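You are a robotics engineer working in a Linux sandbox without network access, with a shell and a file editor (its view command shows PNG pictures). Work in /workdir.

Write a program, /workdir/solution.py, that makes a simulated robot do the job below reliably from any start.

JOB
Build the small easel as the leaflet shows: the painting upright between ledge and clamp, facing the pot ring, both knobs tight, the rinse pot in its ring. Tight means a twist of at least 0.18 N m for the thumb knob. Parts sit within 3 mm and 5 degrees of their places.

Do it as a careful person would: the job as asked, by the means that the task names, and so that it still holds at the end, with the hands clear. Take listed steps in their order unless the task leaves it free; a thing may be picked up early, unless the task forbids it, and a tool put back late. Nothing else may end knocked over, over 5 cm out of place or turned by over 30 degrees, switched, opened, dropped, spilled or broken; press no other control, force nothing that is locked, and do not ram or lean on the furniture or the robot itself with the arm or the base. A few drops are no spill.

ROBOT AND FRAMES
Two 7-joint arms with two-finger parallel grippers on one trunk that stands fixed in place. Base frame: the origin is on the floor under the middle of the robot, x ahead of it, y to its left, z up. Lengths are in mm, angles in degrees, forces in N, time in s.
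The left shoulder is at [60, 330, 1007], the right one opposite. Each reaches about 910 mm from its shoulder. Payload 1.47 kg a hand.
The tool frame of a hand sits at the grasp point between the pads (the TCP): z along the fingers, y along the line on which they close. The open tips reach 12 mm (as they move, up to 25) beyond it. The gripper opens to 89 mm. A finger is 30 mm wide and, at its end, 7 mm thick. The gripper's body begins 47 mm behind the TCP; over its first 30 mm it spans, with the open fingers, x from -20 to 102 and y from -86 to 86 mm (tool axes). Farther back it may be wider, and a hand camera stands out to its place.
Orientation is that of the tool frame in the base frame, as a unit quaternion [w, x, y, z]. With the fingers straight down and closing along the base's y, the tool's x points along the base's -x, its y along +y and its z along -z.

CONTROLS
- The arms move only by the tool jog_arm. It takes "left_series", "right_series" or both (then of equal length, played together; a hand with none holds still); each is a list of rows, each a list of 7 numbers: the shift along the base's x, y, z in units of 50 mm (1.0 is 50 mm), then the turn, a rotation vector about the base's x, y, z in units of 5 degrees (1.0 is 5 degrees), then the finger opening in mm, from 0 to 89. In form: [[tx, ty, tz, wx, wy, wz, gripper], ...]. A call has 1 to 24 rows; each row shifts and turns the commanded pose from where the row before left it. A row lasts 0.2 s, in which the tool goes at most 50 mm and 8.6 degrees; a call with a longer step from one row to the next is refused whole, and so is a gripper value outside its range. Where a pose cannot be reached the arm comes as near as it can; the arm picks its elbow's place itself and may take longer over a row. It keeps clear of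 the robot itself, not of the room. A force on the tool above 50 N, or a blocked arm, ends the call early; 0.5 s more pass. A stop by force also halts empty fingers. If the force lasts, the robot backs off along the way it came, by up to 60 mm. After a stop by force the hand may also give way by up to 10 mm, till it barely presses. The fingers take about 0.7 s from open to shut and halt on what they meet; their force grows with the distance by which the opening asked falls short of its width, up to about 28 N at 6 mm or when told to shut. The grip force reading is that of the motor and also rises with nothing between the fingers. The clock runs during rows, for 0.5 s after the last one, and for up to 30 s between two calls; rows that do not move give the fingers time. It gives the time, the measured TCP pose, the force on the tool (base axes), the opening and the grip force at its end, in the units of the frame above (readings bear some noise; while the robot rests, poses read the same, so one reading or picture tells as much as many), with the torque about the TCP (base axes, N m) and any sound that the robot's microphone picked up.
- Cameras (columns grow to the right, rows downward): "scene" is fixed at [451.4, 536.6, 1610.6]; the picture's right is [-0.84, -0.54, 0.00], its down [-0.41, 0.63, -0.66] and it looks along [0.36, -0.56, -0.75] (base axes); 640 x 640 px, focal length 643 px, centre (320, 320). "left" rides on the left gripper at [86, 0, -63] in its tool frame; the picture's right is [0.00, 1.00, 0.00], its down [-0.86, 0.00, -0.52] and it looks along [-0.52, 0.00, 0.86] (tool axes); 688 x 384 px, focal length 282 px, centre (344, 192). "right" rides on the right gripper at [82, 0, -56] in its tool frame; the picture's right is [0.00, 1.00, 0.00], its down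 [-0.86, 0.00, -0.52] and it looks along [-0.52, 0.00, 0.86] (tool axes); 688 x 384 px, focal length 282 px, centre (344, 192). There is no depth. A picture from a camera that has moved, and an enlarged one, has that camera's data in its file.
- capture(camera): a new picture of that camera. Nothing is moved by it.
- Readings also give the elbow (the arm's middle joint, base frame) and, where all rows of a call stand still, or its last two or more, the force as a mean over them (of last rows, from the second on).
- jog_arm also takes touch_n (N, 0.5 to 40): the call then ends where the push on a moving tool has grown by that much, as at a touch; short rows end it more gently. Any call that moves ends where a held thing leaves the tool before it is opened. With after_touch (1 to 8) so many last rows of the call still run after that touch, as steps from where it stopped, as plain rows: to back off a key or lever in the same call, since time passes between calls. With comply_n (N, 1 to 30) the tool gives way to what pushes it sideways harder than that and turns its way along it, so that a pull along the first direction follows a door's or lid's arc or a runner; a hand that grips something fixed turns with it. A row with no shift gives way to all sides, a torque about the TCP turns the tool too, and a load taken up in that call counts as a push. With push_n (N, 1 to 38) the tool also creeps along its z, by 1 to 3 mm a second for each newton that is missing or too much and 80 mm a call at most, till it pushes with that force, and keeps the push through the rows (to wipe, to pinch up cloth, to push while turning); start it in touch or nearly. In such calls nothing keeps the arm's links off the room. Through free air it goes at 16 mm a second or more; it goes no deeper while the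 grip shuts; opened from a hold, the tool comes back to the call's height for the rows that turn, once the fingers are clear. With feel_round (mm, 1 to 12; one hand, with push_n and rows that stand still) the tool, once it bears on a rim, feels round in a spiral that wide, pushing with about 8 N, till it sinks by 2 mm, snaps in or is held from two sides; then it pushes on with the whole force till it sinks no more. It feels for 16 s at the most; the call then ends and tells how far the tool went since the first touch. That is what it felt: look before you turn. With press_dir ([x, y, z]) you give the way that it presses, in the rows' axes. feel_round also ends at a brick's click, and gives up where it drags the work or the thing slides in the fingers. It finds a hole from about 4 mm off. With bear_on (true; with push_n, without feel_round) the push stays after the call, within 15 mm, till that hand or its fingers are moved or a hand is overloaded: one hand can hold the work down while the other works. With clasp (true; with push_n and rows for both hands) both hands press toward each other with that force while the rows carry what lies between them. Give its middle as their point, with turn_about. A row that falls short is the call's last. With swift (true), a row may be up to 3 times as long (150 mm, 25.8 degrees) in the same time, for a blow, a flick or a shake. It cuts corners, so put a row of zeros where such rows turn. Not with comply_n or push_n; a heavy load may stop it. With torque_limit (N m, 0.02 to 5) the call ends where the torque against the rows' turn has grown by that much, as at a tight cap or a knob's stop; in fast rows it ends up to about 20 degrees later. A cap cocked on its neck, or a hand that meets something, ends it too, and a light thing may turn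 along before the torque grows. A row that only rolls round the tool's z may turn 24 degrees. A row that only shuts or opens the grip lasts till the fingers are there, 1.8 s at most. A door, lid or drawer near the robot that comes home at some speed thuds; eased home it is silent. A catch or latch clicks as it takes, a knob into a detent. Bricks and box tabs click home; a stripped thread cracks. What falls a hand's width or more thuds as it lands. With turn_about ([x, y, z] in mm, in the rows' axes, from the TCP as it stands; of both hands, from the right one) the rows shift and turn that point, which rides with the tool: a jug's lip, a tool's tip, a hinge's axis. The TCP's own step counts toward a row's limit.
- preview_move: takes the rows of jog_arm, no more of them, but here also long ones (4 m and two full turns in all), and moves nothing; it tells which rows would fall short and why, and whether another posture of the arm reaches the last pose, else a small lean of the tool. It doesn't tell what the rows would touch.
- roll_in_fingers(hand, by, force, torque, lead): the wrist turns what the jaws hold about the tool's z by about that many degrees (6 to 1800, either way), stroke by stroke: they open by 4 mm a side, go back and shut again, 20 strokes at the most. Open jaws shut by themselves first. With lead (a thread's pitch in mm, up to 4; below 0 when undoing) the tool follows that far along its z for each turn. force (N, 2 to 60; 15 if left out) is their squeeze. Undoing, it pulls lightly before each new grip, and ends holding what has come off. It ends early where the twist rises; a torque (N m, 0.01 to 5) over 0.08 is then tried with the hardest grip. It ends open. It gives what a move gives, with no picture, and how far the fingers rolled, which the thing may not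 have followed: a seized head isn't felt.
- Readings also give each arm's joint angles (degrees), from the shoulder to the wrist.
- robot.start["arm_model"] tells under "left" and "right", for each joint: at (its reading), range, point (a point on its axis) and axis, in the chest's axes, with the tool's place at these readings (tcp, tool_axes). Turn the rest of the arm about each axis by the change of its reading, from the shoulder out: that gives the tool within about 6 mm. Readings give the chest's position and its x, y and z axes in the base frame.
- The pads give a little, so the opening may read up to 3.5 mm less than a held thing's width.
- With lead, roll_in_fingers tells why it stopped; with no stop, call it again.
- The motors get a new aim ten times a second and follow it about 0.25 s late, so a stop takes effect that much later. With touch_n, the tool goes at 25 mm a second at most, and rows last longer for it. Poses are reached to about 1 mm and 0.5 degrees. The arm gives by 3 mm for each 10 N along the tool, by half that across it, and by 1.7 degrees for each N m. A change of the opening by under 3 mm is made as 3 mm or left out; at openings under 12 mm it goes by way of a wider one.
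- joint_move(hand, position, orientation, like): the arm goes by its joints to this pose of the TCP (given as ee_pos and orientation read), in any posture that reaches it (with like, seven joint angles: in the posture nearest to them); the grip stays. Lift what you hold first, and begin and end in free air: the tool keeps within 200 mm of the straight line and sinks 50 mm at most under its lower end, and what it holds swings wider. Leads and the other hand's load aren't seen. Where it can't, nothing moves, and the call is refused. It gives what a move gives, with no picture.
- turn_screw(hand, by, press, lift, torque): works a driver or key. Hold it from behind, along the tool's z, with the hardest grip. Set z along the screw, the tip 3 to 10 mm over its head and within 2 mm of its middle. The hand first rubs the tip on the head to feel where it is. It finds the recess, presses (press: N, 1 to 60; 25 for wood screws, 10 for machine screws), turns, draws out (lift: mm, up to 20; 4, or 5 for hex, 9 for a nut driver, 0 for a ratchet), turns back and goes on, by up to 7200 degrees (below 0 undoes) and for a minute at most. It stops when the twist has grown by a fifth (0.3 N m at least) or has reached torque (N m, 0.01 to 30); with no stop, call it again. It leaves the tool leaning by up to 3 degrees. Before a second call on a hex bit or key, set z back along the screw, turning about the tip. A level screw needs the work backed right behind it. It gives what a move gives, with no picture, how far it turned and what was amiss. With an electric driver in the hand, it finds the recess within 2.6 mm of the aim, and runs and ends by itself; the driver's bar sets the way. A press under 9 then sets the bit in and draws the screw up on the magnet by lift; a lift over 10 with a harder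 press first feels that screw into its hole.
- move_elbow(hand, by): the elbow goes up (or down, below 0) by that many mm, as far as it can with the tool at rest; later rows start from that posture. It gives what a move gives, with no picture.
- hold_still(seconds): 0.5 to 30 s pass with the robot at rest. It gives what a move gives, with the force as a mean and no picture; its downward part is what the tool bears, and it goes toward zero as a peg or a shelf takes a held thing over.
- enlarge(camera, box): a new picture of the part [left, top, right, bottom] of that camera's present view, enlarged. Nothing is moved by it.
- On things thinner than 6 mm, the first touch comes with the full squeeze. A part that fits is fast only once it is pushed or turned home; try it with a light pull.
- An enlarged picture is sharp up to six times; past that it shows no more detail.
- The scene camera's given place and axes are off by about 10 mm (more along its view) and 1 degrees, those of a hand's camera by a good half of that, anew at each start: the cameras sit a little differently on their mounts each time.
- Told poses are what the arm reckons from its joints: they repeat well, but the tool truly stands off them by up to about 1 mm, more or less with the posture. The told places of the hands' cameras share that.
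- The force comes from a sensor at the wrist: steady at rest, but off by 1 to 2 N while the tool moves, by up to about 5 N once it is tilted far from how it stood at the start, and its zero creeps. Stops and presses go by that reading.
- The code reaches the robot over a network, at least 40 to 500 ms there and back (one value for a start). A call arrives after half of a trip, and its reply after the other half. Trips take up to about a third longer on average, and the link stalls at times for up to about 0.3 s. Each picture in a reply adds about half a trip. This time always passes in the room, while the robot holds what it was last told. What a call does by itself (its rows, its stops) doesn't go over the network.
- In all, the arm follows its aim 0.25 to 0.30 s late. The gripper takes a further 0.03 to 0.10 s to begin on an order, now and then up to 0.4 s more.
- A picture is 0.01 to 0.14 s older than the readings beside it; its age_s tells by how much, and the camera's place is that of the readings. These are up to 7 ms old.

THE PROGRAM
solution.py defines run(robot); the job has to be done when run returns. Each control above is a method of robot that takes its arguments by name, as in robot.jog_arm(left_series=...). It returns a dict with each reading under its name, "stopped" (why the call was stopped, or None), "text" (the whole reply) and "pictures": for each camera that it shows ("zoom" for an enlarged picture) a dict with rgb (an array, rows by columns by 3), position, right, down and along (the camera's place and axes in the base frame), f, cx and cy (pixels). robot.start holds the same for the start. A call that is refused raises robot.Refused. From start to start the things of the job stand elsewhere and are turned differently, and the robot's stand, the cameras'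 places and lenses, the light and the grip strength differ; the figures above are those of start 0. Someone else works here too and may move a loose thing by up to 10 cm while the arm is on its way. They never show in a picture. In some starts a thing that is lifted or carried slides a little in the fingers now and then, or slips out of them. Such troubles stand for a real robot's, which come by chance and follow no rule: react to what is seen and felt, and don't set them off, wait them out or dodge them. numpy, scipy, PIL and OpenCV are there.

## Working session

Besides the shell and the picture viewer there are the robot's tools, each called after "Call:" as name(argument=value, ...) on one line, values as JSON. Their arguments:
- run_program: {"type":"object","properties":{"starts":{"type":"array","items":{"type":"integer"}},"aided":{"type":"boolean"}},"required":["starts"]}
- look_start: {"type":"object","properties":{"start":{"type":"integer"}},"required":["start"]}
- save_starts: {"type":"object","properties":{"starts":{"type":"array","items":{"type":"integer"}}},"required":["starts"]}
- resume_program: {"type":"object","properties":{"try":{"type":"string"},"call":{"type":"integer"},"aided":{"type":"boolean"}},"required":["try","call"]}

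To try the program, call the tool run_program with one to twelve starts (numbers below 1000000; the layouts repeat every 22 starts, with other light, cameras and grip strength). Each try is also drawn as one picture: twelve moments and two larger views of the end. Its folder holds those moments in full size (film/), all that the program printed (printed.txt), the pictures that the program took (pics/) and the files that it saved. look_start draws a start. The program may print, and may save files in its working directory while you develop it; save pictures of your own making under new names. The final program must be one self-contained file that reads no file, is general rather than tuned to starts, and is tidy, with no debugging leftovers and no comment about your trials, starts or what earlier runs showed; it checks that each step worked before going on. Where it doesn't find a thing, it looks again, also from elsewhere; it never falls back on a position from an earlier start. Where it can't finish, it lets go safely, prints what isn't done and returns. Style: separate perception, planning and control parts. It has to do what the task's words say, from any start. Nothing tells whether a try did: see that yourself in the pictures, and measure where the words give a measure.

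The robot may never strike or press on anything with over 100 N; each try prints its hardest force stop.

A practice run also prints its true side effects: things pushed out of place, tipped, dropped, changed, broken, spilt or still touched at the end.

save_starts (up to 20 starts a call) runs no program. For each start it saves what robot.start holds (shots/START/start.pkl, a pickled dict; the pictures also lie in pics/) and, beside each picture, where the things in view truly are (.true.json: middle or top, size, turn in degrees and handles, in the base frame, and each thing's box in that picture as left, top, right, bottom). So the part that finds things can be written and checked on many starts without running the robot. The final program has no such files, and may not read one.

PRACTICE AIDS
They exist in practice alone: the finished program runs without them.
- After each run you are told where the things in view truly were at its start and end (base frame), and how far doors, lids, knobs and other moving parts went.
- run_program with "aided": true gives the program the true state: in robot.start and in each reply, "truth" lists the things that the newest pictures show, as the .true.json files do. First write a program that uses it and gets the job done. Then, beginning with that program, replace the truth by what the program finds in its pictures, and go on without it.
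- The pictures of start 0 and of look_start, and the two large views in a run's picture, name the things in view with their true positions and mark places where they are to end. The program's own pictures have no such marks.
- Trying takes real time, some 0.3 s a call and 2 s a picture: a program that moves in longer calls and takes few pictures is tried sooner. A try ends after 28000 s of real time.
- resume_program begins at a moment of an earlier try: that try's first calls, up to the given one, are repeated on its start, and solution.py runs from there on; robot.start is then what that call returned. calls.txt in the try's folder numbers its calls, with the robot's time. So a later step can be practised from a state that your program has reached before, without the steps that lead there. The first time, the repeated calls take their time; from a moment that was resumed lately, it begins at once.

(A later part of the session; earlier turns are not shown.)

```bash
cd /workdir/dev; diff -u src_035/32_search.py src/32_search.py; for f in src/*.py; do b=$(basename $f); if [ $b != 32_search.py ]; then diff -u src_035/$b $f; fi; done
```

```text
--- src_035/32_search.py	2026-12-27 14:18:05.340349486 +0000
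+++ src/32_search.py	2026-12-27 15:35:10.326772586 +0000
@@ -72,29 +72,58 @@
     return poses, scores.max(1)
 
 
+SLOPES = np.mgrid[-.4:.41:.04, -.45:.46:.15].reshape(2, -1).T       # of a propped part: along it, across it
+TIPPINGS = np.array([frame((0, 0, 0), Y, (*-slope, 1)) for slope in SLOPES])
+
+
+def relief(boxes):
+    """How high the low ones of the boxes rise above the table: a map over x and y + 1000."""
+    heights = np.zeros((2000, 2000), np.uint8)
+    for corners in sorted((corners_of(*b) for b in boxes), key=lambda corners: corners[:, 2].max()):
+        top = round(corners[:, 2].max() - TABLE_Z)
+        if 0 < top < 65:
+            cv2.fillConvexPoly(heights, cv2.convexHull(np.int32(corners[:, 1::-1] + (1000, 0))), top)
+    return heights
+
+
+def settled(shape, rest, poses, heights):
+    """Flat poses (n, 4, 4), raised and tipped so that the part lies as low as it can on a relief."""
+    balls = some(shape.balls, 40)
+    x, y, z, radius = np.moveaxis(carried(poses, balls), -1, 0)
+    sunk = heights[x.astype(int), y.astype(int) + 1000] + TABLE_Z + radius - z
+    up, poses = (sunk > 2).any(1), poses.copy()
+    rises = (np.float32(sunk[up, None]) - np.float32(SLOPES @ carried(rest, balls)[:, :2].T)).max(-1)
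+    best = (rises + np.abs(SLOPES).sum(1)).argmin(1)
+    poses[up] = moved(poses[up] @ inv(rest) @ TIPPINGS[best] @ rest,
+                      np.outer(rises[np.arange(len(best)), best], Z))
+    return poses
+
+
 def candidates(views, shape, rest, spots, boxes, most):
-    """The likeliest poses, best first, of a shape that rests on a spot and beside the boxes."""
+    """The likeliest poses, best first, of a shape that rests at a spot, beside the boxes or on them."""
     period = 360 / (sum(S[2, 2] > 0 for S in shape.same) if abs(rest[2, 2]) > .99 else 1)
-    step = np.clip(900 / shape.radius, 7.5, 22.5)
+    step, heights = np.clip(900 / shape.radius, 7.5, 22.5), relief(boxes)
     upward = shape.edges[(shape.edges[:, 6:9] + shape.edges[:, 9:12]) @ rest[2, :3] > -1.5]
 
     def score(poses, slack, n=90):
+        poses = settled(shape, rest, poses, heights)
         edges = edge_match(views, [some(upward, n)] * len(views), poses, slack)
         return edges * (.15 + paint_match(views, shape, poses, n // 3))
 
     kept, scores = [], []
     for yaw in np.arange(0, period - 1, step):
         poses = moved(turn(Z, yaw) @ rest, spots)
-        poses = poses[np.argsort(-paint_match(views, shape, poses, 9))[:max(len(spots) // 5, 300)]]
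-        room = box_distances(carried(poses, some(shape.balls, 7))[..., :3], boxes).min((1, 2))
-        kept.append(poses[room > -2])
+        lying = settled(shape, rest, poses, heights)
+        best = np.argsort(-paint_match(views, shape, lying, 9))[:max(len(spots) // 5, 300)]
+        room = box_distances(carried(lying[best], some(shape.balls, 7))[..., :3], boxes).min((1, 2))
+        kept.append(poses[best[room > -2]])
         scores.append(score(kept[-1], 7, 44) if len(kept[-1]) else [])
     poses, scores = np.concatenate(kept), np.concatenate(scores)
     if not len(poses):
         return poses
     poses = poses[best_apart(poses, scores, shape.middle, 10 * most, 14)]
     poses, scores = climb(score, poses, np.eye(3), shape.middle, (5, 5, 0, 0, 0, step / 2), 5, 14)
-    return poses[best_apart(poses, scores, shape.middle, most, 12)]
+    return settled(shape, rest, poses[best_apart(poses, scores, shape.middle, most, 12)], heights)
 
 
 Find = namedtuple("Find", "weight quality share thing")
@@ -115,7 +144,7 @@
 
 
 def finds(views, kind, spots, known, rests=USUAL_WAY, most=4, shape=None, trust=.3):
-    """Where a part may rest on the spots, beside the known things; best first."""
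+    """Where a part may rest at the spots, among the known things; best first."""
     shape, found = shape or SHAPES[kind], []
     boxes = [box((0, 0, 0), (1, 1, 1))] + [b for thing in known for b in thing.boxes()]
     screens = [b for thing in known for b in solids_of(thing.shape, thing.T)]
@@ -124,7 +153,8 @@
         for T in candidates(views, shape, rest, level, boxes, most):
             find = judge(views, on_table(Thing(kind, T, shape), 4, 4), screens, trust)
             if not any(overlap(find.thing, other) for other in known):
-                found.append(find._replace(weight=find.weight - .04 * bool(k) * find.share))
+                odd = bool(k) + find.thing.propped
+                found.append(find._replace(weight=find.weight - .04 * odd * find.share))
     return sorted(found, key=lambda find: -find.weight)
 
 
@@ -132,16 +162,6 @@
     return np.mgrid[lo[0]:hi[0]:step, lo[1]:hi[1]:step, height:height + 1].reshape(3, -1).T
 
 
-def onto_plates(spots, things):
-    """The spots on the table, with those under a flat thing raised onto it."""
-    spots = spots.copy()
-    for B, half in (thing.boxes()[0] for thing in things if thing.kind in ("base", "ledge", "clamp")):
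-        top = B[2, 3] + np.abs(B[2, :3]) @ half
-        if top < TABLE_Z + 25:
-            spots[box_distances(spots + Z * 10, [(B, half)])[:, 0] < 0, 2] = top
-    return spots
-
-
 def overlap(a, b):
     """Whether two things would take up the same room."""
     return min(clearance(carried(a.T, a.shape.balls), b.boxes()),
@@ -149,7 +169,7 @@
 
 
 def search(views, kinds, spots, known, rests=USUAL_WAY):
-    """Finds parts of these kinds (a kind is named once for each) that lie beside the known things."""
+    """Finds parts of these kinds (a kind is named once for each) that lie among the known things."""
     wanted, found = list(kinds), []
     while wanted:
         best = [find for kind in dict.fromkeys(wanted)
--- src_035/00_head.py	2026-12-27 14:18:05.337920136 +0000
+++ src/00_head.py	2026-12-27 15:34:54.245469104 +0000
@@ -89,6 +89,10 @@
     return T @ pose((lo + hi) / 2), np.abs(hi - lo) / 2
 
 
+def corners_of(T, half):
+    return apply(T, half * list(itertools.product((-1, 1), repeat=3)))
+
+
 def box_distances(points, boxes):
     """Signed distances of points (..., 3) from each of the boxes: (..., boxes)."""
     R = np.concatenate([T[:3, :3] for T, _ in boxes], axis=1)
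--- src_035/10_parts.py	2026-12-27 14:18:05.337608876 +0000
+++ src/10_parts.py	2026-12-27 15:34:54.246596174 +0000
@@ -98,8 +98,7 @@
 
     def finish(self, *turns):
         """Completes the shape; the turns are the ways it lies on a table, the usual one first."""
-        corners = np.concatenate([apply(T, half * list(itertools.product((-1, 1), repeat=3)))
-                                  for T, half in self.boxes])
+        corners = np.concatenate([corners_of(*b) for b in self.boxes])
         self.middle = (corners.min(0) + corners.max(0)) / 2
         self.radius = norm(corners - self.middle, axis=1).max()
         self.rests = []
@@ -294,6 +293,13 @@
     def middle(self):
         return apply(self.T, self.shape.middle)
 
+    @property
+    def propped(self):
+        """Whether it lies on other things rather than flat on the table or in its stand."""
+        k = self.shape.rest_like(self.T)
+        floor = TABLE_Z + STAND_FOOT * (self.kind == "painting" and k == 0)
+        return self.middle[2] - apply(self.shape.rests[k], self.shape.middle)[2] > floor + 3.5
+
     def boxes(self, T=None):
         T = self.T if T is None else T
         return [(T @ B, half) for B, half in self.shape.boxes]
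--- src_035/30_perception.py	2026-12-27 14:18:05.340162996 +0000
+++ src/30_perception.py	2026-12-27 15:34:54.246958054 +0000
@@ -31,8 +31,9 @@
 
 
 def on_table(thing, shift_size, turn_size):
-    """A model that may slide and turn on the table."""
-    return Model(thing, (Freedom(shift_size, shift_size, .3, .2, .2, turn_size), pose(thing.middle)))
+    """A model that may slide and turn on the table; a propped one may also sink and tip."""
+    give = (3, 4, 4) if thing.propped else (.3, .2, .2)
+    return Model(thing, (Freedom(shift_size, shift_size, *give, turn_size), pose(thing.middle)))
 
 
 def camera_pose(picture):
--- src_035/60_eyes.py	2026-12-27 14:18:05.341686086 +0000
+++ src/60_eyes.py	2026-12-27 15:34:54.248728364 +0000
@@ -118,7 +118,6 @@
 
     def add_missing(self, views, spots, rests=USUAL_WAY):
         """Searches the views for the parts that are not yet found."""
-        spots = onto_plates(spots, self.world.things)
         for kinds in self.world.missing():
             for thing in search(views, kinds, spots, self.world.things, rests):
                 self.world.things.append(thing)
@@ -147,7 +146,7 @@
         built = thing.kind == "base" and len(along) > 1
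         whole = as_one(thing, along, [view.T[:3, 3] for view in views]) if built else thing
         middle, k = whole.middle, whole.shape.rest_like(thing.T)
-        spots = onto_plates(grid(middle - radius, middle + radius + 1, 6 if radius < 60 else 9), known)
+        spots = grid(middle - radius, middle + radius + 1, 6 if radius < 60 else 9)
         options = [judge(views, on_table(whole, 4, 4), self.world.solids(without=along))]
         options += finds(views, thing.kind, spots, known, slice(k, k + 1), 3, whole.shape,
                          trust=.7 if built else .3)
```

```bash
cd /workdir/dev; cat src/32_search.py
```

```text
def some(rows, most):
    picks = np.linspace(0, len(rows) - 1, min(most, len(rows))).round().astype(int)
    return rows[picks] if isinstance(rows, np.ndarray) else [rows[k] for k in picks]


def paint_match(views, shape, poses, most=40):
    """For poses (n, 4, 4), how well the colours of the shape's lit faces agree with the pictures."""
    skin = shape.skin
    lit = ((skin[:, 3:6] @ poses[0, 2, :3] > .4)
           | np.isin(skin[:, 6], [list(PAINTS).index(paint) for paint in UPRIGHT_PAINTS]))
    skin, R = some(skin[lit], most), poses[:, :3, :3].transpose(0, 2, 1)
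    points, normals = skin[:, :3] @ R + poses[:, None, :3, 3], skin[:, 3:6] @ R
    total, count = np.full(len(poses), .3), np.ones(len(poses))
    for view in views if len(skin) else []:
        pixels = view.project(points)[0]
        seen = view.is_free(pixels) & (((view.T[:3, 3] - points) * normals).sum(-1) > 0)
        total += (view.read(view.paint_maps(), skin[:, 6].astype(int), pixels) * seen).sum(1) / 255
        count += seen.sum(1)
    return total / count


def edge_match(views, samples, poses, slack):
    """For poses (n, 4, 4), how well each view's edge samples lie on edges, to `slack` mm."""
    total, count = np.zeros(len(poses)), np.zeros(len(poses))
    for view, edges in zip(views, samples):
        if len(edges):
            points, tangents, facing = outline(edges, poses, view.T[:3, 3])
            pixels, depth = view.project(points)
            along = view.project(points + tangents)[0] - pixels
            layer = np.round(np.arctan2(along[..., 1], along[..., 0]) * 8 / np.pi).astype(int) % 8
            seen = facing & view.is_free(pixels)
            maps = view.edge_maps(slack * view.f / np.median(depth[:, 0]))
            total += (view.read(maps, layer, pixels) * seen).sum(1) / 255
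            count += seen.sum(1)
    return total / (count + .08 * max(map(len, samples)) + 1)


def jittered(poses, axes, pivot, sizes, n, chance):
    """Each pose and n - 1 others near it, shifted along the axes and turned about its pivot."""
    x = chance.normal(size=(len(poses), n, 6)) * sizes
    x[:, 0] = 0
    x, poses = x.reshape(-1, 6), np.repeat(poses, n, 0)
    spot = poses[:, :3, :3] @ pivot + poses[:, :3, 3] + x[:, :3] @ axes.T
    spin = Rotation.from_rotvec(np.radians(x[:, 3:]) @ axes.T).as_matrix()
    poses[:, :3, :3] = spin @ poses[:, :3, :3]
    poses[:, :3, 3] = spot - poses[:, :3, :3] @ pivot
    return poses


def best_apart(poses, scores, pivot, most, distance):
    """The numbers of the best poses that are not alike."""
    order = np.argsort(-scores)[:40 * most]
    marks = np.c_[poses[order, :3, :3] @ pivot + poses[order, :3, 3],
                  poses[order, :3, :3].reshape(-1, 9) * 25]
    kept, left = [], np.ones(len(order), bool)
    while left.any() and len(kept) < most:
        k = left.argmax()
        kept.append(order[k])
        left &= norm(marks - marks[k], axis=1) > distance
    return kept


def climb(score, poses, axes, pivot, sizes, slack, tries):
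    """Improves each of the poses by ever smaller chance steps; gives them with their scores."""
    chance = np.random.default_rng(1)
    for share in (1, .65, .4, .25, .15):
        near = jittered(poses, axes, pivot, np.multiply(sizes, share), tries, chance)
        scores = score(near, max(slack * share, .8)).reshape(len(poses), tries)
        poses = near[scores.argmax(1) + tries * np.arange(len(poses))]
    return poses, scores.max(1)


SLOPES = np.mgrid[-.4:.41:.04, -.45:.46:.15].reshape(2, -1).T       # of a propped part: along it, across it
TIPPINGS = np.array([frame((0, 0, 0), Y, (*-slope, 1)) for slope in SLOPES])


def relief(boxes):
    """How high the low ones of the boxes rise above the table: a map over x and y + 1000."""
    heights = np.zeros((2000, 2000), np.uint8)
    for corners in sorted((corners_of(*b) for b in boxes), key=lambda corners: corners[:, 2].max()):
        top = round(corners[:, 2].max() - TABLE_Z)
        if 0 < top < 65:
            cv2.fillConvexPoly(heights, cv2.convexHull(np.int32(corners[:, 1::-1] + (1000, 0))), top)
    return heights


def settled(shape, rest, poses, heights):
    """Flat poses (n, 4, 4), raised and tipped so that the part lies as low as it can on a relief."""
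    balls = some(shape.balls, 40)
    x, y, z, radius = np.moveaxis(carried(poses, balls), -1, 0)
    sunk = heights[x.astype(int), y.astype(int) + 1000] + TABLE_Z + radius - z
    up, poses = (sunk > 2).any(1), poses.copy()
    rises = (np.float32(sunk[up, None]) - np.float32(SLOPES @ carried(rest, balls)[:, :2].T)).max(-1)
    best = (rises + np.abs(SLOPES).sum(1)).argmin(1)
    poses[up] = moved(poses[up] @ inv(rest) @ TIPPINGS[best] @ rest,
                      np.outer(rises[np.arange(len(best)), best], Z))
    return poses


def candidates(views, shape, rest, spots, boxes, most):
    """The likeliest poses, best first, of a shape that rests at a spot, beside the boxes or on them."""
    period = 360 / (sum(S[2, 2] > 0 for S in shape.same) if abs(rest[2, 2]) > .99 else 1)
    step, heights = np.clip(900 / shape.radius, 7.5, 22.5), relief(boxes)
    upward = shape.edges[(shape.edges[:, 6:9] + shape.edges[:, 9:12]) @ rest[2, :3] > -1.5]

    def score(poses, slack, n=90):
        poses = settled(shape, rest, poses, heights)
        edges = edge_match(views, [some(upward, n)] * len(views), poses, slack)
        return edges * (.15 + paint_match(views, shape, poses, n // 3))

    kept, scores = [], []
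    for yaw in np.arange(0, period - 1, step):
        poses = moved(turn(Z, yaw) @ rest, spots)
        lying = settled(shape, rest, poses, heights)
        best = np.argsort(-paint_match(views, shape, lying, 9))[:max(len(spots) // 5, 300)]
        room = box_distances(carried(lying[best], some(shape.balls, 7))[..., :3], boxes).min((1, 2))
        kept.append(poses[best[room > -2]])
        scores.append(score(kept[-1], 7, 44) if len(kept[-1]) else [])
    poses, scores = np.concatenate(kept), np.concatenate(scores)
    if not len(poses):
        return poses
    poses = poses[best_apart(poses, scores, shape.middle, 10 * most, 14)]
    poses, scores = climb(score, poses, np.eye(3), shape.middle, (5, 5, 0, 0, 0, step / 2), 5, 14)
    return settled(shape, rest, poses[best_apart(poses, scores, shape.middle, most, 12)], heights)


Find = namedtuple("Find", "weight quality share thing")
USUAL_WAY, ANY_WAY = slice(1), slice(None)      # which of a part's ways of lying are tried
FOUND = .45     # the least quality, of 1, of a part that counts as seen


def judge(views, model, screens, trust=.7):
    """Fits a model and tells how well it then agrees with the views, and how much they show of it.

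    `trust` is what its edges count for where its colours are wrong, as they are in a shadow.
    """
    fit(views, [model], screens, (3, 2, 1.2))
    paint = paint_match(views, model.shape, model.T[None])[0]
    quality = model.support * min(1, trust + .85 * paint) * model.seen / (model.seen + 8)
    share = model.seen / len(model.shape.edges)
    return Find((quality - .3) * share, quality, share, Thing(model.thing.kind, model.T))


def finds(views, kind, spots, known, rests=USUAL_WAY, most=4, shape=None, trust=.3):
    """Where a part may rest at the spots, among the known things; best first."""
    shape, found = shape or SHAPES[kind], []
    boxes = [box((0, 0, 0), (1, 1, 1))] + [b for thing in known for b in thing.boxes()]
    screens = [b for thing in known for b in solids_of(thing.shape, thing.T)]
    for k, rest in list(enumerate(shape.rests))[rests]:
        level = spots + Z * STAND_FOOT * (kind == "painting" and k == 0)
        for T in candidates(views, shape, rest, level, boxes, most):
            find = judge(views, on_table(Thing(kind, T, shape), 4, 4), screens, trust)
            if not any(overlap(find.thing, other) for other in known):
                odd = bool(k) + find.thing.propped
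                found.append(find._replace(weight=find.weight - .04 * odd * find.share))
    return sorted(found, key=lambda find: -find.weight)


def grid(lo, hi, step=9., height=TABLE_Z):
    return np.mgrid[lo[0]:hi[0]:step, lo[1]:hi[1]:step, height:height + 1].reshape(3, -1).T


def overlap(a, b):
    """Whether two things would take up the same room."""
    return min(clearance(carried(a.T, a.shape.balls), b.boxes()),
               clearance(carried(b.T, b.shape.balls), a.boxes())) < -4


def search(views, kinds, spots, known, rests=USUAL_WAY):
    """Finds parts of these kinds (a kind is named once for each) that lie among the known things."""
    wanted, found = list(kinds), []
    while wanted:
        best = [find for kind in dict.fromkeys(wanted)
                for find in finds(views, kind, spots, known + found, rests)[:1]
                if find.quality > FOUND and find.share > .8]
        if not best:
            break
        for find in sorted(best, key=lambda find: -find.weight):
            if not any(overlap(find.thing, other) for other in found):
                wanted.remove(find.thing.kind)
                found.append(find.thing)
    return found


def faces_wrong_way(views, painting, screens):
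    """Whether the views show the painting's strong colours on its back, and its bare side in front."""
    votes = 0
    for view in views:
        eye = view.T[:3, 3]
        side = np.sign(apply(inv(painting.T), eye)[1])
        points = apply(painting.T, [(x, side * 8.5, z) for x in range(-78, 79, 6) for z in range(42, 121, 6)])
        seen = (view.shows(points) & (unit(eye - points) @ painting.T[:3, 1] * side > .15)
                & ~hidden(points, eye, view.boxes + screens, view.balls))
        if seen.sum() > 30:
            colours = view.read(view.rgb[None], 0, view.project(points[seen])[0])
            red, _, blue = (colours / view.table_colour + .03).T
            votes += side * seen.sum() * np.clip(np.median(np.log(red / blue)) - 1.1, -1, 1)
    return votes > 0


def find_table_edge(views):
    """How far ahead the table begins, where that is farthest."""
    x, y = np.mgrid[380:620:3., -400:201:20.]
    points = np.stack([x, y, np.full(x.shape, TABLE_Z)], -1)
    total, count = np.zeros(x.shape), np.full(x.shape, .1)
    for view in views:
        pixels = view.project(points)[0]
        seen = view.is_free(pixels)
        total += view.read(view.paint_maps(), list(PAINTS).index("table"), pixels) * seen / 255
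        count += seen
    wood = (total / count).mean(1)
    return x[8 + np.argmax([wood[k:k + 8].mean() - wood[k - 8:k].mean() for k in range(8, len(x) - 8)]), 0]


def fit_robot(world, views, models, reaches, offsets=None):
    """Fits the models together with how each camera sits on its mount and how far each joint is off.

    `offsets` are first guesses of how far off each view is, as moves in the base frame.
    """
    lenses = {camera: Freedom(10, 10, 20, 1.2, 1.2, 1.2) for camera in world.lens_errors}
    joints = {hand: [Freedom(0, 0, 0, 0, 0, .12) for _ in range(7)] for hand in HANDS}
    for camera, lens in lenses.items():
        lens.x = step_between(np.eye(4), world.lens_errors[camera])
    for hand, arm in world.arms.items():
        for joint, error in zip(joints[hand], arm.joint_errors):
            joint.x[5] = error
    for view, offset in zip(views, offsets or [np.eye(4)] * len(views)):
        wobble = Freedom(*np.repeat((.3, .03) if view.arm else (.06, .006), 3))
        wobble.x = step_between(np.eye(4), inv(view.T) @ offset @ view.T)
        view.links = [(lenses[view.camera], view.told), (wobble, view.T)]
        view.first = view.told
        if view.arm:
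            _, points, frames = view.arm.forward(view.readings)
            hinges = map(frame, points, frames[:, :, 0], view.arm.joint_axes(frames))
            view.links += list(zip(joints[view.camera], hinges))[::-1]
    fit(views, models, reaches=reaches)
    world.lens_errors = {camera: twist(lens.x) for camera, lens in lenses.items()}
    for hand, arm in world.arms.items():
        arm.lens_error = world.lens_errors[hand]
        arm.joint_errors = np.array([joint.x[5] for joint in joints[hand]])
        arm.stand_at(*arm.told)
    for view in views:
        view.settle(world)
    for model in models:
        model.thing.T = model.T


def misplacement(views, things):
    """The one move of all the things that lays them best on views from one place; also their models.

    Edges that run side by side can hold a fit in a wrong place, so it starts from several distances.
    """
    middle, options = things[0].middle, []
    for farther in (0, -.015, .015, -.03, .03):
        freedom = Freedom(20, 20, 20, 2, 2, 2)
        freedom.x[:3] = farther * (middle - views[0].T[:3, 3])
        models = [Model(thing, (freedom, pose(middle))) for thing in things]
        fit(views, models, reaches=(8, 6, 4, 3, 2, 1.5, 1))
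        options.append(models)
    models = max(options, key=lambda models: sum(model.support * model.seen for model in models))
    return models[0].T @ inv(things[0].T), models


def base_in(view):
    """The base as one view alone shows it, or None."""
    base = finds([view], "base", grid((540, -330), (900, 160), 12), [], most=2)[0].thing
    model, = misplacement([view], [base])[1]
    view.maps.clear()
    return Thing("base", model.T) if model.support > .62 and model.seen > 120 else None


def calibrate(world, views):
    """Finds the base, and from it how the cameras and joints sit; None if the views do not agree on it."""
    found = [(view, base_in(view)) for view in views if view.table_colour is not None]
    found = [(view, base) for view, base in found if base]
    cameras = [view.camera for view, _ in found]
    if "scene" not in cameras or min(map(cameras.count, HANDS)) < 2:
        return None
    middles = np.array([base.middle for _, base in found])
    typical = found[norm(middles - np.median(middles, 0), axis=1).argmin()][1].T
    base = Thing("base", flat(typical))
    found = [(view, own) for view, own in found if apart(own.T, base.T)[1] < 8]
    model = on_table(base, 20, 4)
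    fit_robot(world, [view for view, _ in found], [model], (1.5, 1.5, 1, 1),
              [base.T @ inv(own.T) for _, own in found])
    return base if model.support > .6 else None


def recalibrate(world, views):
    """Improves the calibration, and the poses of the parts, with all the parts that are found."""
    parts = [thing for thing in world.things if thing.kind not in ("leaflet", "stand")]
    scenes = [view for view in views if not view.arm]
    world.lens_errors["scene"] = inv(misplacement(scenes, parts)[0] @ scenes[0].told) @ scenes[0].T
    for view in views:
        view.settle(world)
    fit_robot(world, views, [on_table(thing, 3, 3) for thing in parts], (4, 3, 2, 1.5, 1, 1))
```

```bash
cd /workdir/dev; cat src/60_eyes.py
```

```text
# ======================================================================================
# Looking: takes the pictures and keeps the world's things where they show them
# ======================================================================================
TABLE_AREA = (490, -640), (1000, 480)
# How far the parts that do not keep to their seats may shift and turn, in their own axes.
PLAY = dict(mast=(0, 0, 0, .3, .3, 1), painting=(2.5, 1.5, 0, 1.5, 0, 1), clamp=(.7, .7, .2, 5, 0, 1))


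class Eyes:
    """Knows from where to look, and what to make of the views."""

    def __init__(self, control):
        self.control, self.world, self.planner = control, control.world, control.planner
        self.first_pictures = control.robot.start["pictures"]
        self.used = {hand: [] for hand in HANDS}    # camera poses that were looked from
        self.base_lost = False

    def whole(self, camera, picture=None):
        picture = picture or self.control.call("capture", camera=camera)["pictures"][camera]
        view = View(picture, camera, self.world)
        colour = view.measure_table()
        if colour is not None:
            view.table_colour = self.world.table_colours[camera] = colour
        return view

    def close_up(self, camera, point, size):
        """An enlarged view round a point, about `size` mm high."""
        picture, arm = self.first_pictures[camera], self.world.arms.get(camera)
        C = arm.T @ arm.lens if arm else camera_pose(picture) @ self.world.lens_errors[camera]
        local, full = apply(inv(C), point), np.array(np.shape(picture["rgb"])[1::-1])
        share = size * picture["f"] / max(local[2], 1) / full[1]
        if share > .9:
            return self.whole(camera)
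        half = full / 2 * max(share, 1 / 6)
        middle = np.clip(local[:2] / local[2] * picture["f"] + full / 2, half, full - half)
        corners = np.r_[middle - half, middle + half].round().astype(int).tolist()
        reply = self.control.call("enlarge", camera=camera, box=corners)
        return View(reply["pictures"]["zoom"], camera, self.world)

    def move_to_see(self, hand, points, distances, elevations, without=()):
        """Brings a hand's camera where it sees the points from a new side; tells whether it could."""
        arm, target = self.world.arms[hand], points.mean(0)
        boxes, balls = self.world.solids(without), self.world.arms[OTHER[hand]].balls()
        steepness = np.sin(np.radians(np.median(elevations)))

        def worth(C):
            novelty = min([apart(C, E)[1] + apart(C, E)[0] / 8 for E in self.used[hand][-4:]] + [60])
            return (novelty / 20 - 4 * abs(unit(C[:3, 3] - target)[2] - steepness)
                    - 4 * hidden(points, C[:3, 3], boxes, balls).mean())
        q = self.planner.lookout(arm, target, worth, distances, balls + [0, 0, 0, 20], elevations)
        if q is None or not self.control.travel(arm, q):
            return False
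        self.used[hand].append(arm.T @ arm.lens)
        return True

    def look_down(self, hand, spot, distances):
        """Views of a spot on the table: one, or none."""
        points = grid(np.subtract(spot, 60), np.add(spot, 61), 30, TABLE_Z + 10)
        return [self.whole(hand)] if self.move_to_see(hand, points, distances, (45, 60, 75)) else []

    def look_about(self, point):
        """Views of the table under a point, from both hands and from the scene camera."""
        spot = np.clip(point[:2], np.add(TABLE_AREA[0], 60), (820, 330))
        views = [view for hand in HANDS for view in self.look_down(hand, spot, (330, 420, 520))]
        return views + [self.close_up("scene", np.r_[spot, TABLE_Z], 500)]

    def look_at(self, things, poses):
        """Views of parts on the easel that may have any of the poses."""
        points = np.vstack([apply(T, some(thing.shape.balls[:, :3], 8)) for thing, T in zip(things, poses)])
        middle, span = points.mean(0), max(norm(np.ptp(points, axis=0)) * 1.2, 160)
        views = [self.close_up(hand, middle, span) for hand in HANDS
                 if self.move_to_see(hand, points, (320, 390), (20, 35, 50), things)]
        return views + [self.close_up("scene", middle, span + 200)]

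    def look_round(self, aside):
        """A scene view with the arms in the posture `aside`; views of the table's middle, and its halves."""
        for arm in self.world.arms.values():
            self.control.travel(arm, aside)
        scene, middle, halves = self.whole("scene"), [], []
        spots = dict(left=[(680, 230), (620, 180)], right=[(740, -400), (660, -380)])
        halves += self.look_down("right", spots["right"][0], (380, 440))
        for hand, spot in (("left", spots["left"][0]), ("right", spots["right"][1])):
            for distance in (300, 370, 330):
                middle += self.look_down(hand, (690, -100), (distance,))
            halves += self.look_down(hand, spot, (380, 440))
        halves += self.look_down("left", spots["left"][1], (380, 440))
        return scene, middle, halves

    def survey(self):
        """Finds how the cameras sit and where everything lies."""
        world = self.world
        at_start = {camera: self.whole(camera, picture) for camera, picture in self.first_pictures.items()}
        for arm in world.arms.values():
            self.control.grip(arm, 15)
        for aside in (PARKED, REST, PARKED):
            scene, middle, halves = self.look_round(aside)
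            base = calibrate(world, [at_start["scene"], scene, *middle])
            if base:
                break
        else:
            raise Trouble("the base is not to be seen")
        every = [*at_start.values(), scene, *halves, *middle]
        views = [at_start["scene"], scene, *halves, *middle[::3]]
        for view in every:
            view.settle(world)
        world.things, base.place = [base], 0
        world.table_edge = find_table_edge([view for view in every if view.table_colour is not None])
        for _ in range(2):
            if not world.all("leaflet"):
                world.things += search(views, ["leaflet"], grid((780, -100), (1200, 400), 16), world.things)
            if world.missing():
                self.add_missing(views, grid(*TABLE_AREA))
                recalibrate(world, every)
        self.find_missing()
        world.unseen = []

    def add_missing(self, views, spots, rests=USUAL_WAY):
        """Searches the views for the parts that are not yet found."""
        for kinds in self.world.missing():
            for thing in search(views, kinds, spots, self.world.things, rests):
                self.world.things.append(thing)
                if thing.kind == "painting":
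                    self.find_front(thing, views)
                    if not self.world.all("stand"):
                        self.world.things.append(Thing("stand", thing.T @ shift(z=-STAND_FOOT)))

    def find_missing(self, near=None):
        """Looks again, from new sides, for the parts that are not found: first near a given point."""
        if near is not None and self.world.missing():
            spots = grid(np.maximum(near[:2] - 200, TABLE_AREA[0]), np.maximum(near[:2], TABLE_AREA[0]) + 200)
            self.add_missing(self.look_about(near), spots, ANY_WAY)
        for x in (620, 780):
            if self.world.missing():
                views = []
                for hand, y in (("left", 260), ("right", -420), ("left", 20), ("right", -200)):
                    views += self.look_down(hand, (x, y), (380, 460))
                views.append(self.whole("scene"))
                self.add_missing(views, grid(*TABLE_AREA), ANY_WAY)

    def relocate(self, thing, views, radius):
        """Sets a standing thing to its best match within the radius; tells whether there is one."""
        along = self.world.going_with(thing)
        known = [] if thing.kind == "base" else self.world.standing(without=along)
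        built = thing.kind == "base" and len(along) > 1
        whole = as_one(thing, along, [view.T[:3, 3] for view in views]) if built else thing
        middle, k = whole.middle, whole.shape.rest_like(thing.T)
        spots = grid(middle - radius, middle + radius + 1, 6 if radius < 60 else 9)
        options = [judge(views, on_table(whole, 4, 4), self.world.solids(without=along))]
        options += finds(views, thing.kind, spots, known, slice(k, k + 1), 3, whole.shape,
                         trust=.7 if built else .3)
        best = max(options, key=lambda find: find.weight + .03 * (find is options[0]))
        if best.quality < FOUND:
            return False
        T = min((best.thing.T @ S for S in thing.shape.same), key=lambda T: apart(T, thing.T)[1])
        if thing.shape.round:
            T = frame(T[:3, 3], thing.T[:3, 1], T[:3, 2])
        change = T @ inv(thing.T)
        for other in along:
            other.T = change @ other.T
        if thing.kind == "painting":
            self.find_front(thing, views)
        return True

    def find_base(self, views):
        """Follows the base to where the views show it; if they do not, it counts as lost."""
        self.base_lost = not any(self.relocate(self.world.one("base"), views, radius)
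                                 for radius in (30, 130, 260))
        if self.base_lost:
            raise Trouble("the base is not where it was")

    def refresh(self, views, without=()):
        """Checks that the things in view still stand where they did, and follows those that do not."""
        for thing in self.world.standing(without):
            if thing.kind == "base" or not (thing.mounted or thing.kind in ("stand", "leaflet")):
                find = judge(views, on_table(thing, 3, 3), self.world.solids(without=[thing]))
                if find.share > .35 and find.quality < .3:
                    self.relocate(thing, views, 130)

    def before_pick(self, arm, thing):
        """Finds exactly where the part under a hand lies."""
        views = [self.whole(arm.name), self.whole("scene")]
        self.refresh(views, without=[thing])
        if thing.kind == "base":
            self.find_base(views)
        elif not (self.relocate(thing, views, 30) or self.relocate(thing, views, 130)):
            self.world.things.remove(thing)
            raise Trouble(f"the {thing.kind} is not where it was")
        if thing.kind == "mast":
            self.find_stud(thing, views[:1])

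    def find_front(self, painting, views):
        """Turns the belief about the painting round if the views show its picture on the other side."""
        if faces_wrong_way(views, painting, self.world.solids(without=[painting])):
            painting.T = painting.T @ turn(Z, 180)

    def find_stud(self, mast, views):
        """Turns the belief about a mast round if the views show the stud at its other end."""
        views = views + [self.close_up("scene", apply(mast.T, Z * z), 120) for z in (0, MAST_WOOD)]
        shares = []
        for T in (mast.T, mast.T @ END_FOR_END):
            model = Model(Thing("mast", T), (Freedom(.7, .7, 1, 0, 0, 0), T))
            model.shape = STUD
            fit(views, [model], self.world.solids(), (1.5, 1))
            shares.append((model.support * model.seen + .4 * 15) / (model.seen + 15))
        if shares[1] > shares[0] + .12:
            mast.T = mast.T @ END_FOR_END

    def between_fingers(self, arm, thing):
        """Whether a part is still there now that the hand has come down on it."""
        model = on_table(thing, 2, 2)
        fit([self.whole(arm.name)], [model], self.world.solids(without=[thing]), (2, 1.2))
        return model.support > .3 or model.seen < 15

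    def views_of(self, point, size, arm):
        """Views of a point by the easel: from the working arm, the other arm and the scene camera."""
        base = self.world.one("base")
        span = norm(point - base.middle) + 260
        return [self.whole(arm.name), self.close_up(OTHER[arm.name], point, size),
                self.close_up("scene", (point + base.middle) / 2, span)]

    def easel_models(self):
        """Models of the mounted parts; they slide together, lean together, and each has its play."""
        base = self.world.one("base")
        slide = Freedom(3, 3, .8, .1, .1, 1), pose(base.middle)
        lean = Freedom(0, 0, 0, .3, .3, .5), base.T @ MAST_FRAME
        models = [Model(base, slide)]
        for thing in self.world.things:
            if thing.mounted and thing is not base:
                pivot = Z * 17 if thing.kind == "mast" else thing.shape.middle
                play = Freedom(*PLAY.get(thing.kind, (.9, .9, .5, 1, 1, 1.5))), thing.T @ pose(pivot)
                on_masts = thing.kind not in ("pot", "spacer", "ledge")
                models.append(Model(thing, play, *[lean] * on_masts, slide))
        return models

    def fit_easel(self, views, extra=()):
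        """Fits the easel, and further models, to the views; gives the models with the base first."""
        screens = self.world.solids(without=[thing for thing in self.world.things if thing.mounted]
                                    + [model.thing for model in extra])
        for _ in range(2):
            for view in views[1:]:
                view.links = [(Freedom(.6, .6, .6, .06, .06, .06), view.first)]
            base, *parts = self.easel_models()
            fit(views, [base, *parts, *extra], screens)
            for model in parts:
                if model.thing.kind not in PLAY:
                    del model.links[0]
            if base.support > .45 or base.seen < 40:
                return [base, *parts, *extra]
            self.find_base(views)
        raise Trouble("the easel is not seen well")

    def after_slide(self, thing, shape, views, F, sizes):
        """The pose that best suits a part which may have slid and turned about the frame F."""
        screens = self.world.solids(without=[thing])
        samples = [some(shape.edges[in_sight(view, shape, thing.T, screens)], 160) for view in views]
        poses, scores = climb(lambda poses, slack: edge_match(views, samples, poses, slack),
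                              np.repeat(thing.T[None], 8, 0), F[:3, :3], apply(inv(thing.T), F[:3, 3]),
                              sizes, 5, 40)
        return poses[scores.argmax()]

    def before_placing(self, arm, point):
        """Finds exactly how a hand holds its part, and how the easel stands; tells whether it is seen."""
        thing = arm.held
        shape = SQUEEZED_PAINTING if thing.kind == "painting" else thing.shape
        views = self.views_of(point, 170 if shape.radius < 60 or thing.kind == "mast" else 260, arm)
        small = shape.radius < 30       # such a part shows little of itself between the fingers
        swivel = .3 if small else 3
        fits = []
        slid = self.after_slide(thing, shape, views, arm.T @ shift(z=15), (7, 0, 7, 0, 0 if small else 9, 0))
        for T in (thing.T, slid):
            model = Model(thing, (Freedom(3, .4, 3, min(swivel, .6), swivel, .6), arm.T))
            model.first, model.shape = T, shape
            fits.append(self.fit_easel(views, [model]))
        models = fits[1] if fits[1][-1].support > fits[0][-1].support + .03 else fits[0]
        for model in models[:-1]:
            model.thing.T = model.T
        if models[-1].support < (.25 if small else FOUND) and models[-1].seen > 25:
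            return False
        thing.T = models[-1].T
        if thing.kind == "mast":
            self.find_stud(thing, views[:2])
        if thing.kind == "painting":
            self.find_front(thing, views)
        arm.in_hand = inv(arm.T) @ thing.T
        return True

    def examine(self, views, things):
        """Finds how the easel stands; gives those of the things that are in view and yet not seen."""
        for thing in things:
            if thing.kind == "painting":
                thing.T = self.after_slide(thing, thing.shape, views, thing.T, (4, 0, 0, 0, 0, 0))
        models = self.fit_easel(views)
        for model in models:
            model.thing.T = model.T
        return [model.thing for model in models
                if model.thing in things and model.support < .35 and model.seen > 40]

    def after_placing(self, arm, thing):
        """Finds how a part that a hand has just left sits; tells whether it is seen there."""
        views = self.views_of(thing.middle, max(120, 2.4 * thing.shape.radius), arm)
        return not self.examine(views, [thing])

    def inspect(self, things):
        """Takes a good look at mounted parts; gives those that are not in their places."""
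        return self.examine(self.look_at(things, [thing.T for thing in things]), things)

    def find_on_easel(self, kind, number):
        """Looks for a lost part in its seat, or caught on the way down to it."""
        seat = seat_for(self.world, kind, number)
        thing, screens = Thing(kind, seat.T), self.world.solids()
        poses = moved(seat.T, np.outer(np.arange(0, norm(seat.way[-1]) - 8, 4), seat.up))
        views = self.look_at([thing] * 2, poses[[0, -1]])
        options = []
        for T, tip in itertools.product(poses, (0, -4, 4, -8, 8) if kind in BRIDGES else (0,)):
            play = Freedom(1.5, 1.5, 2, 4, 4, 2), pose(apply(T, thing.shape.middle))
            options.append(judge(views, Model(Thing(kind, T @ turn(Y, tip)), play), screens))
        best = max(options, key=lambda find: find.quality)
        if best.quality > .55:
            thing.place = number
            if norm(best.thing.middle - thing.middle) > 5:
                thing.T = best.thing.T
            self.world.things.append(thing)
```

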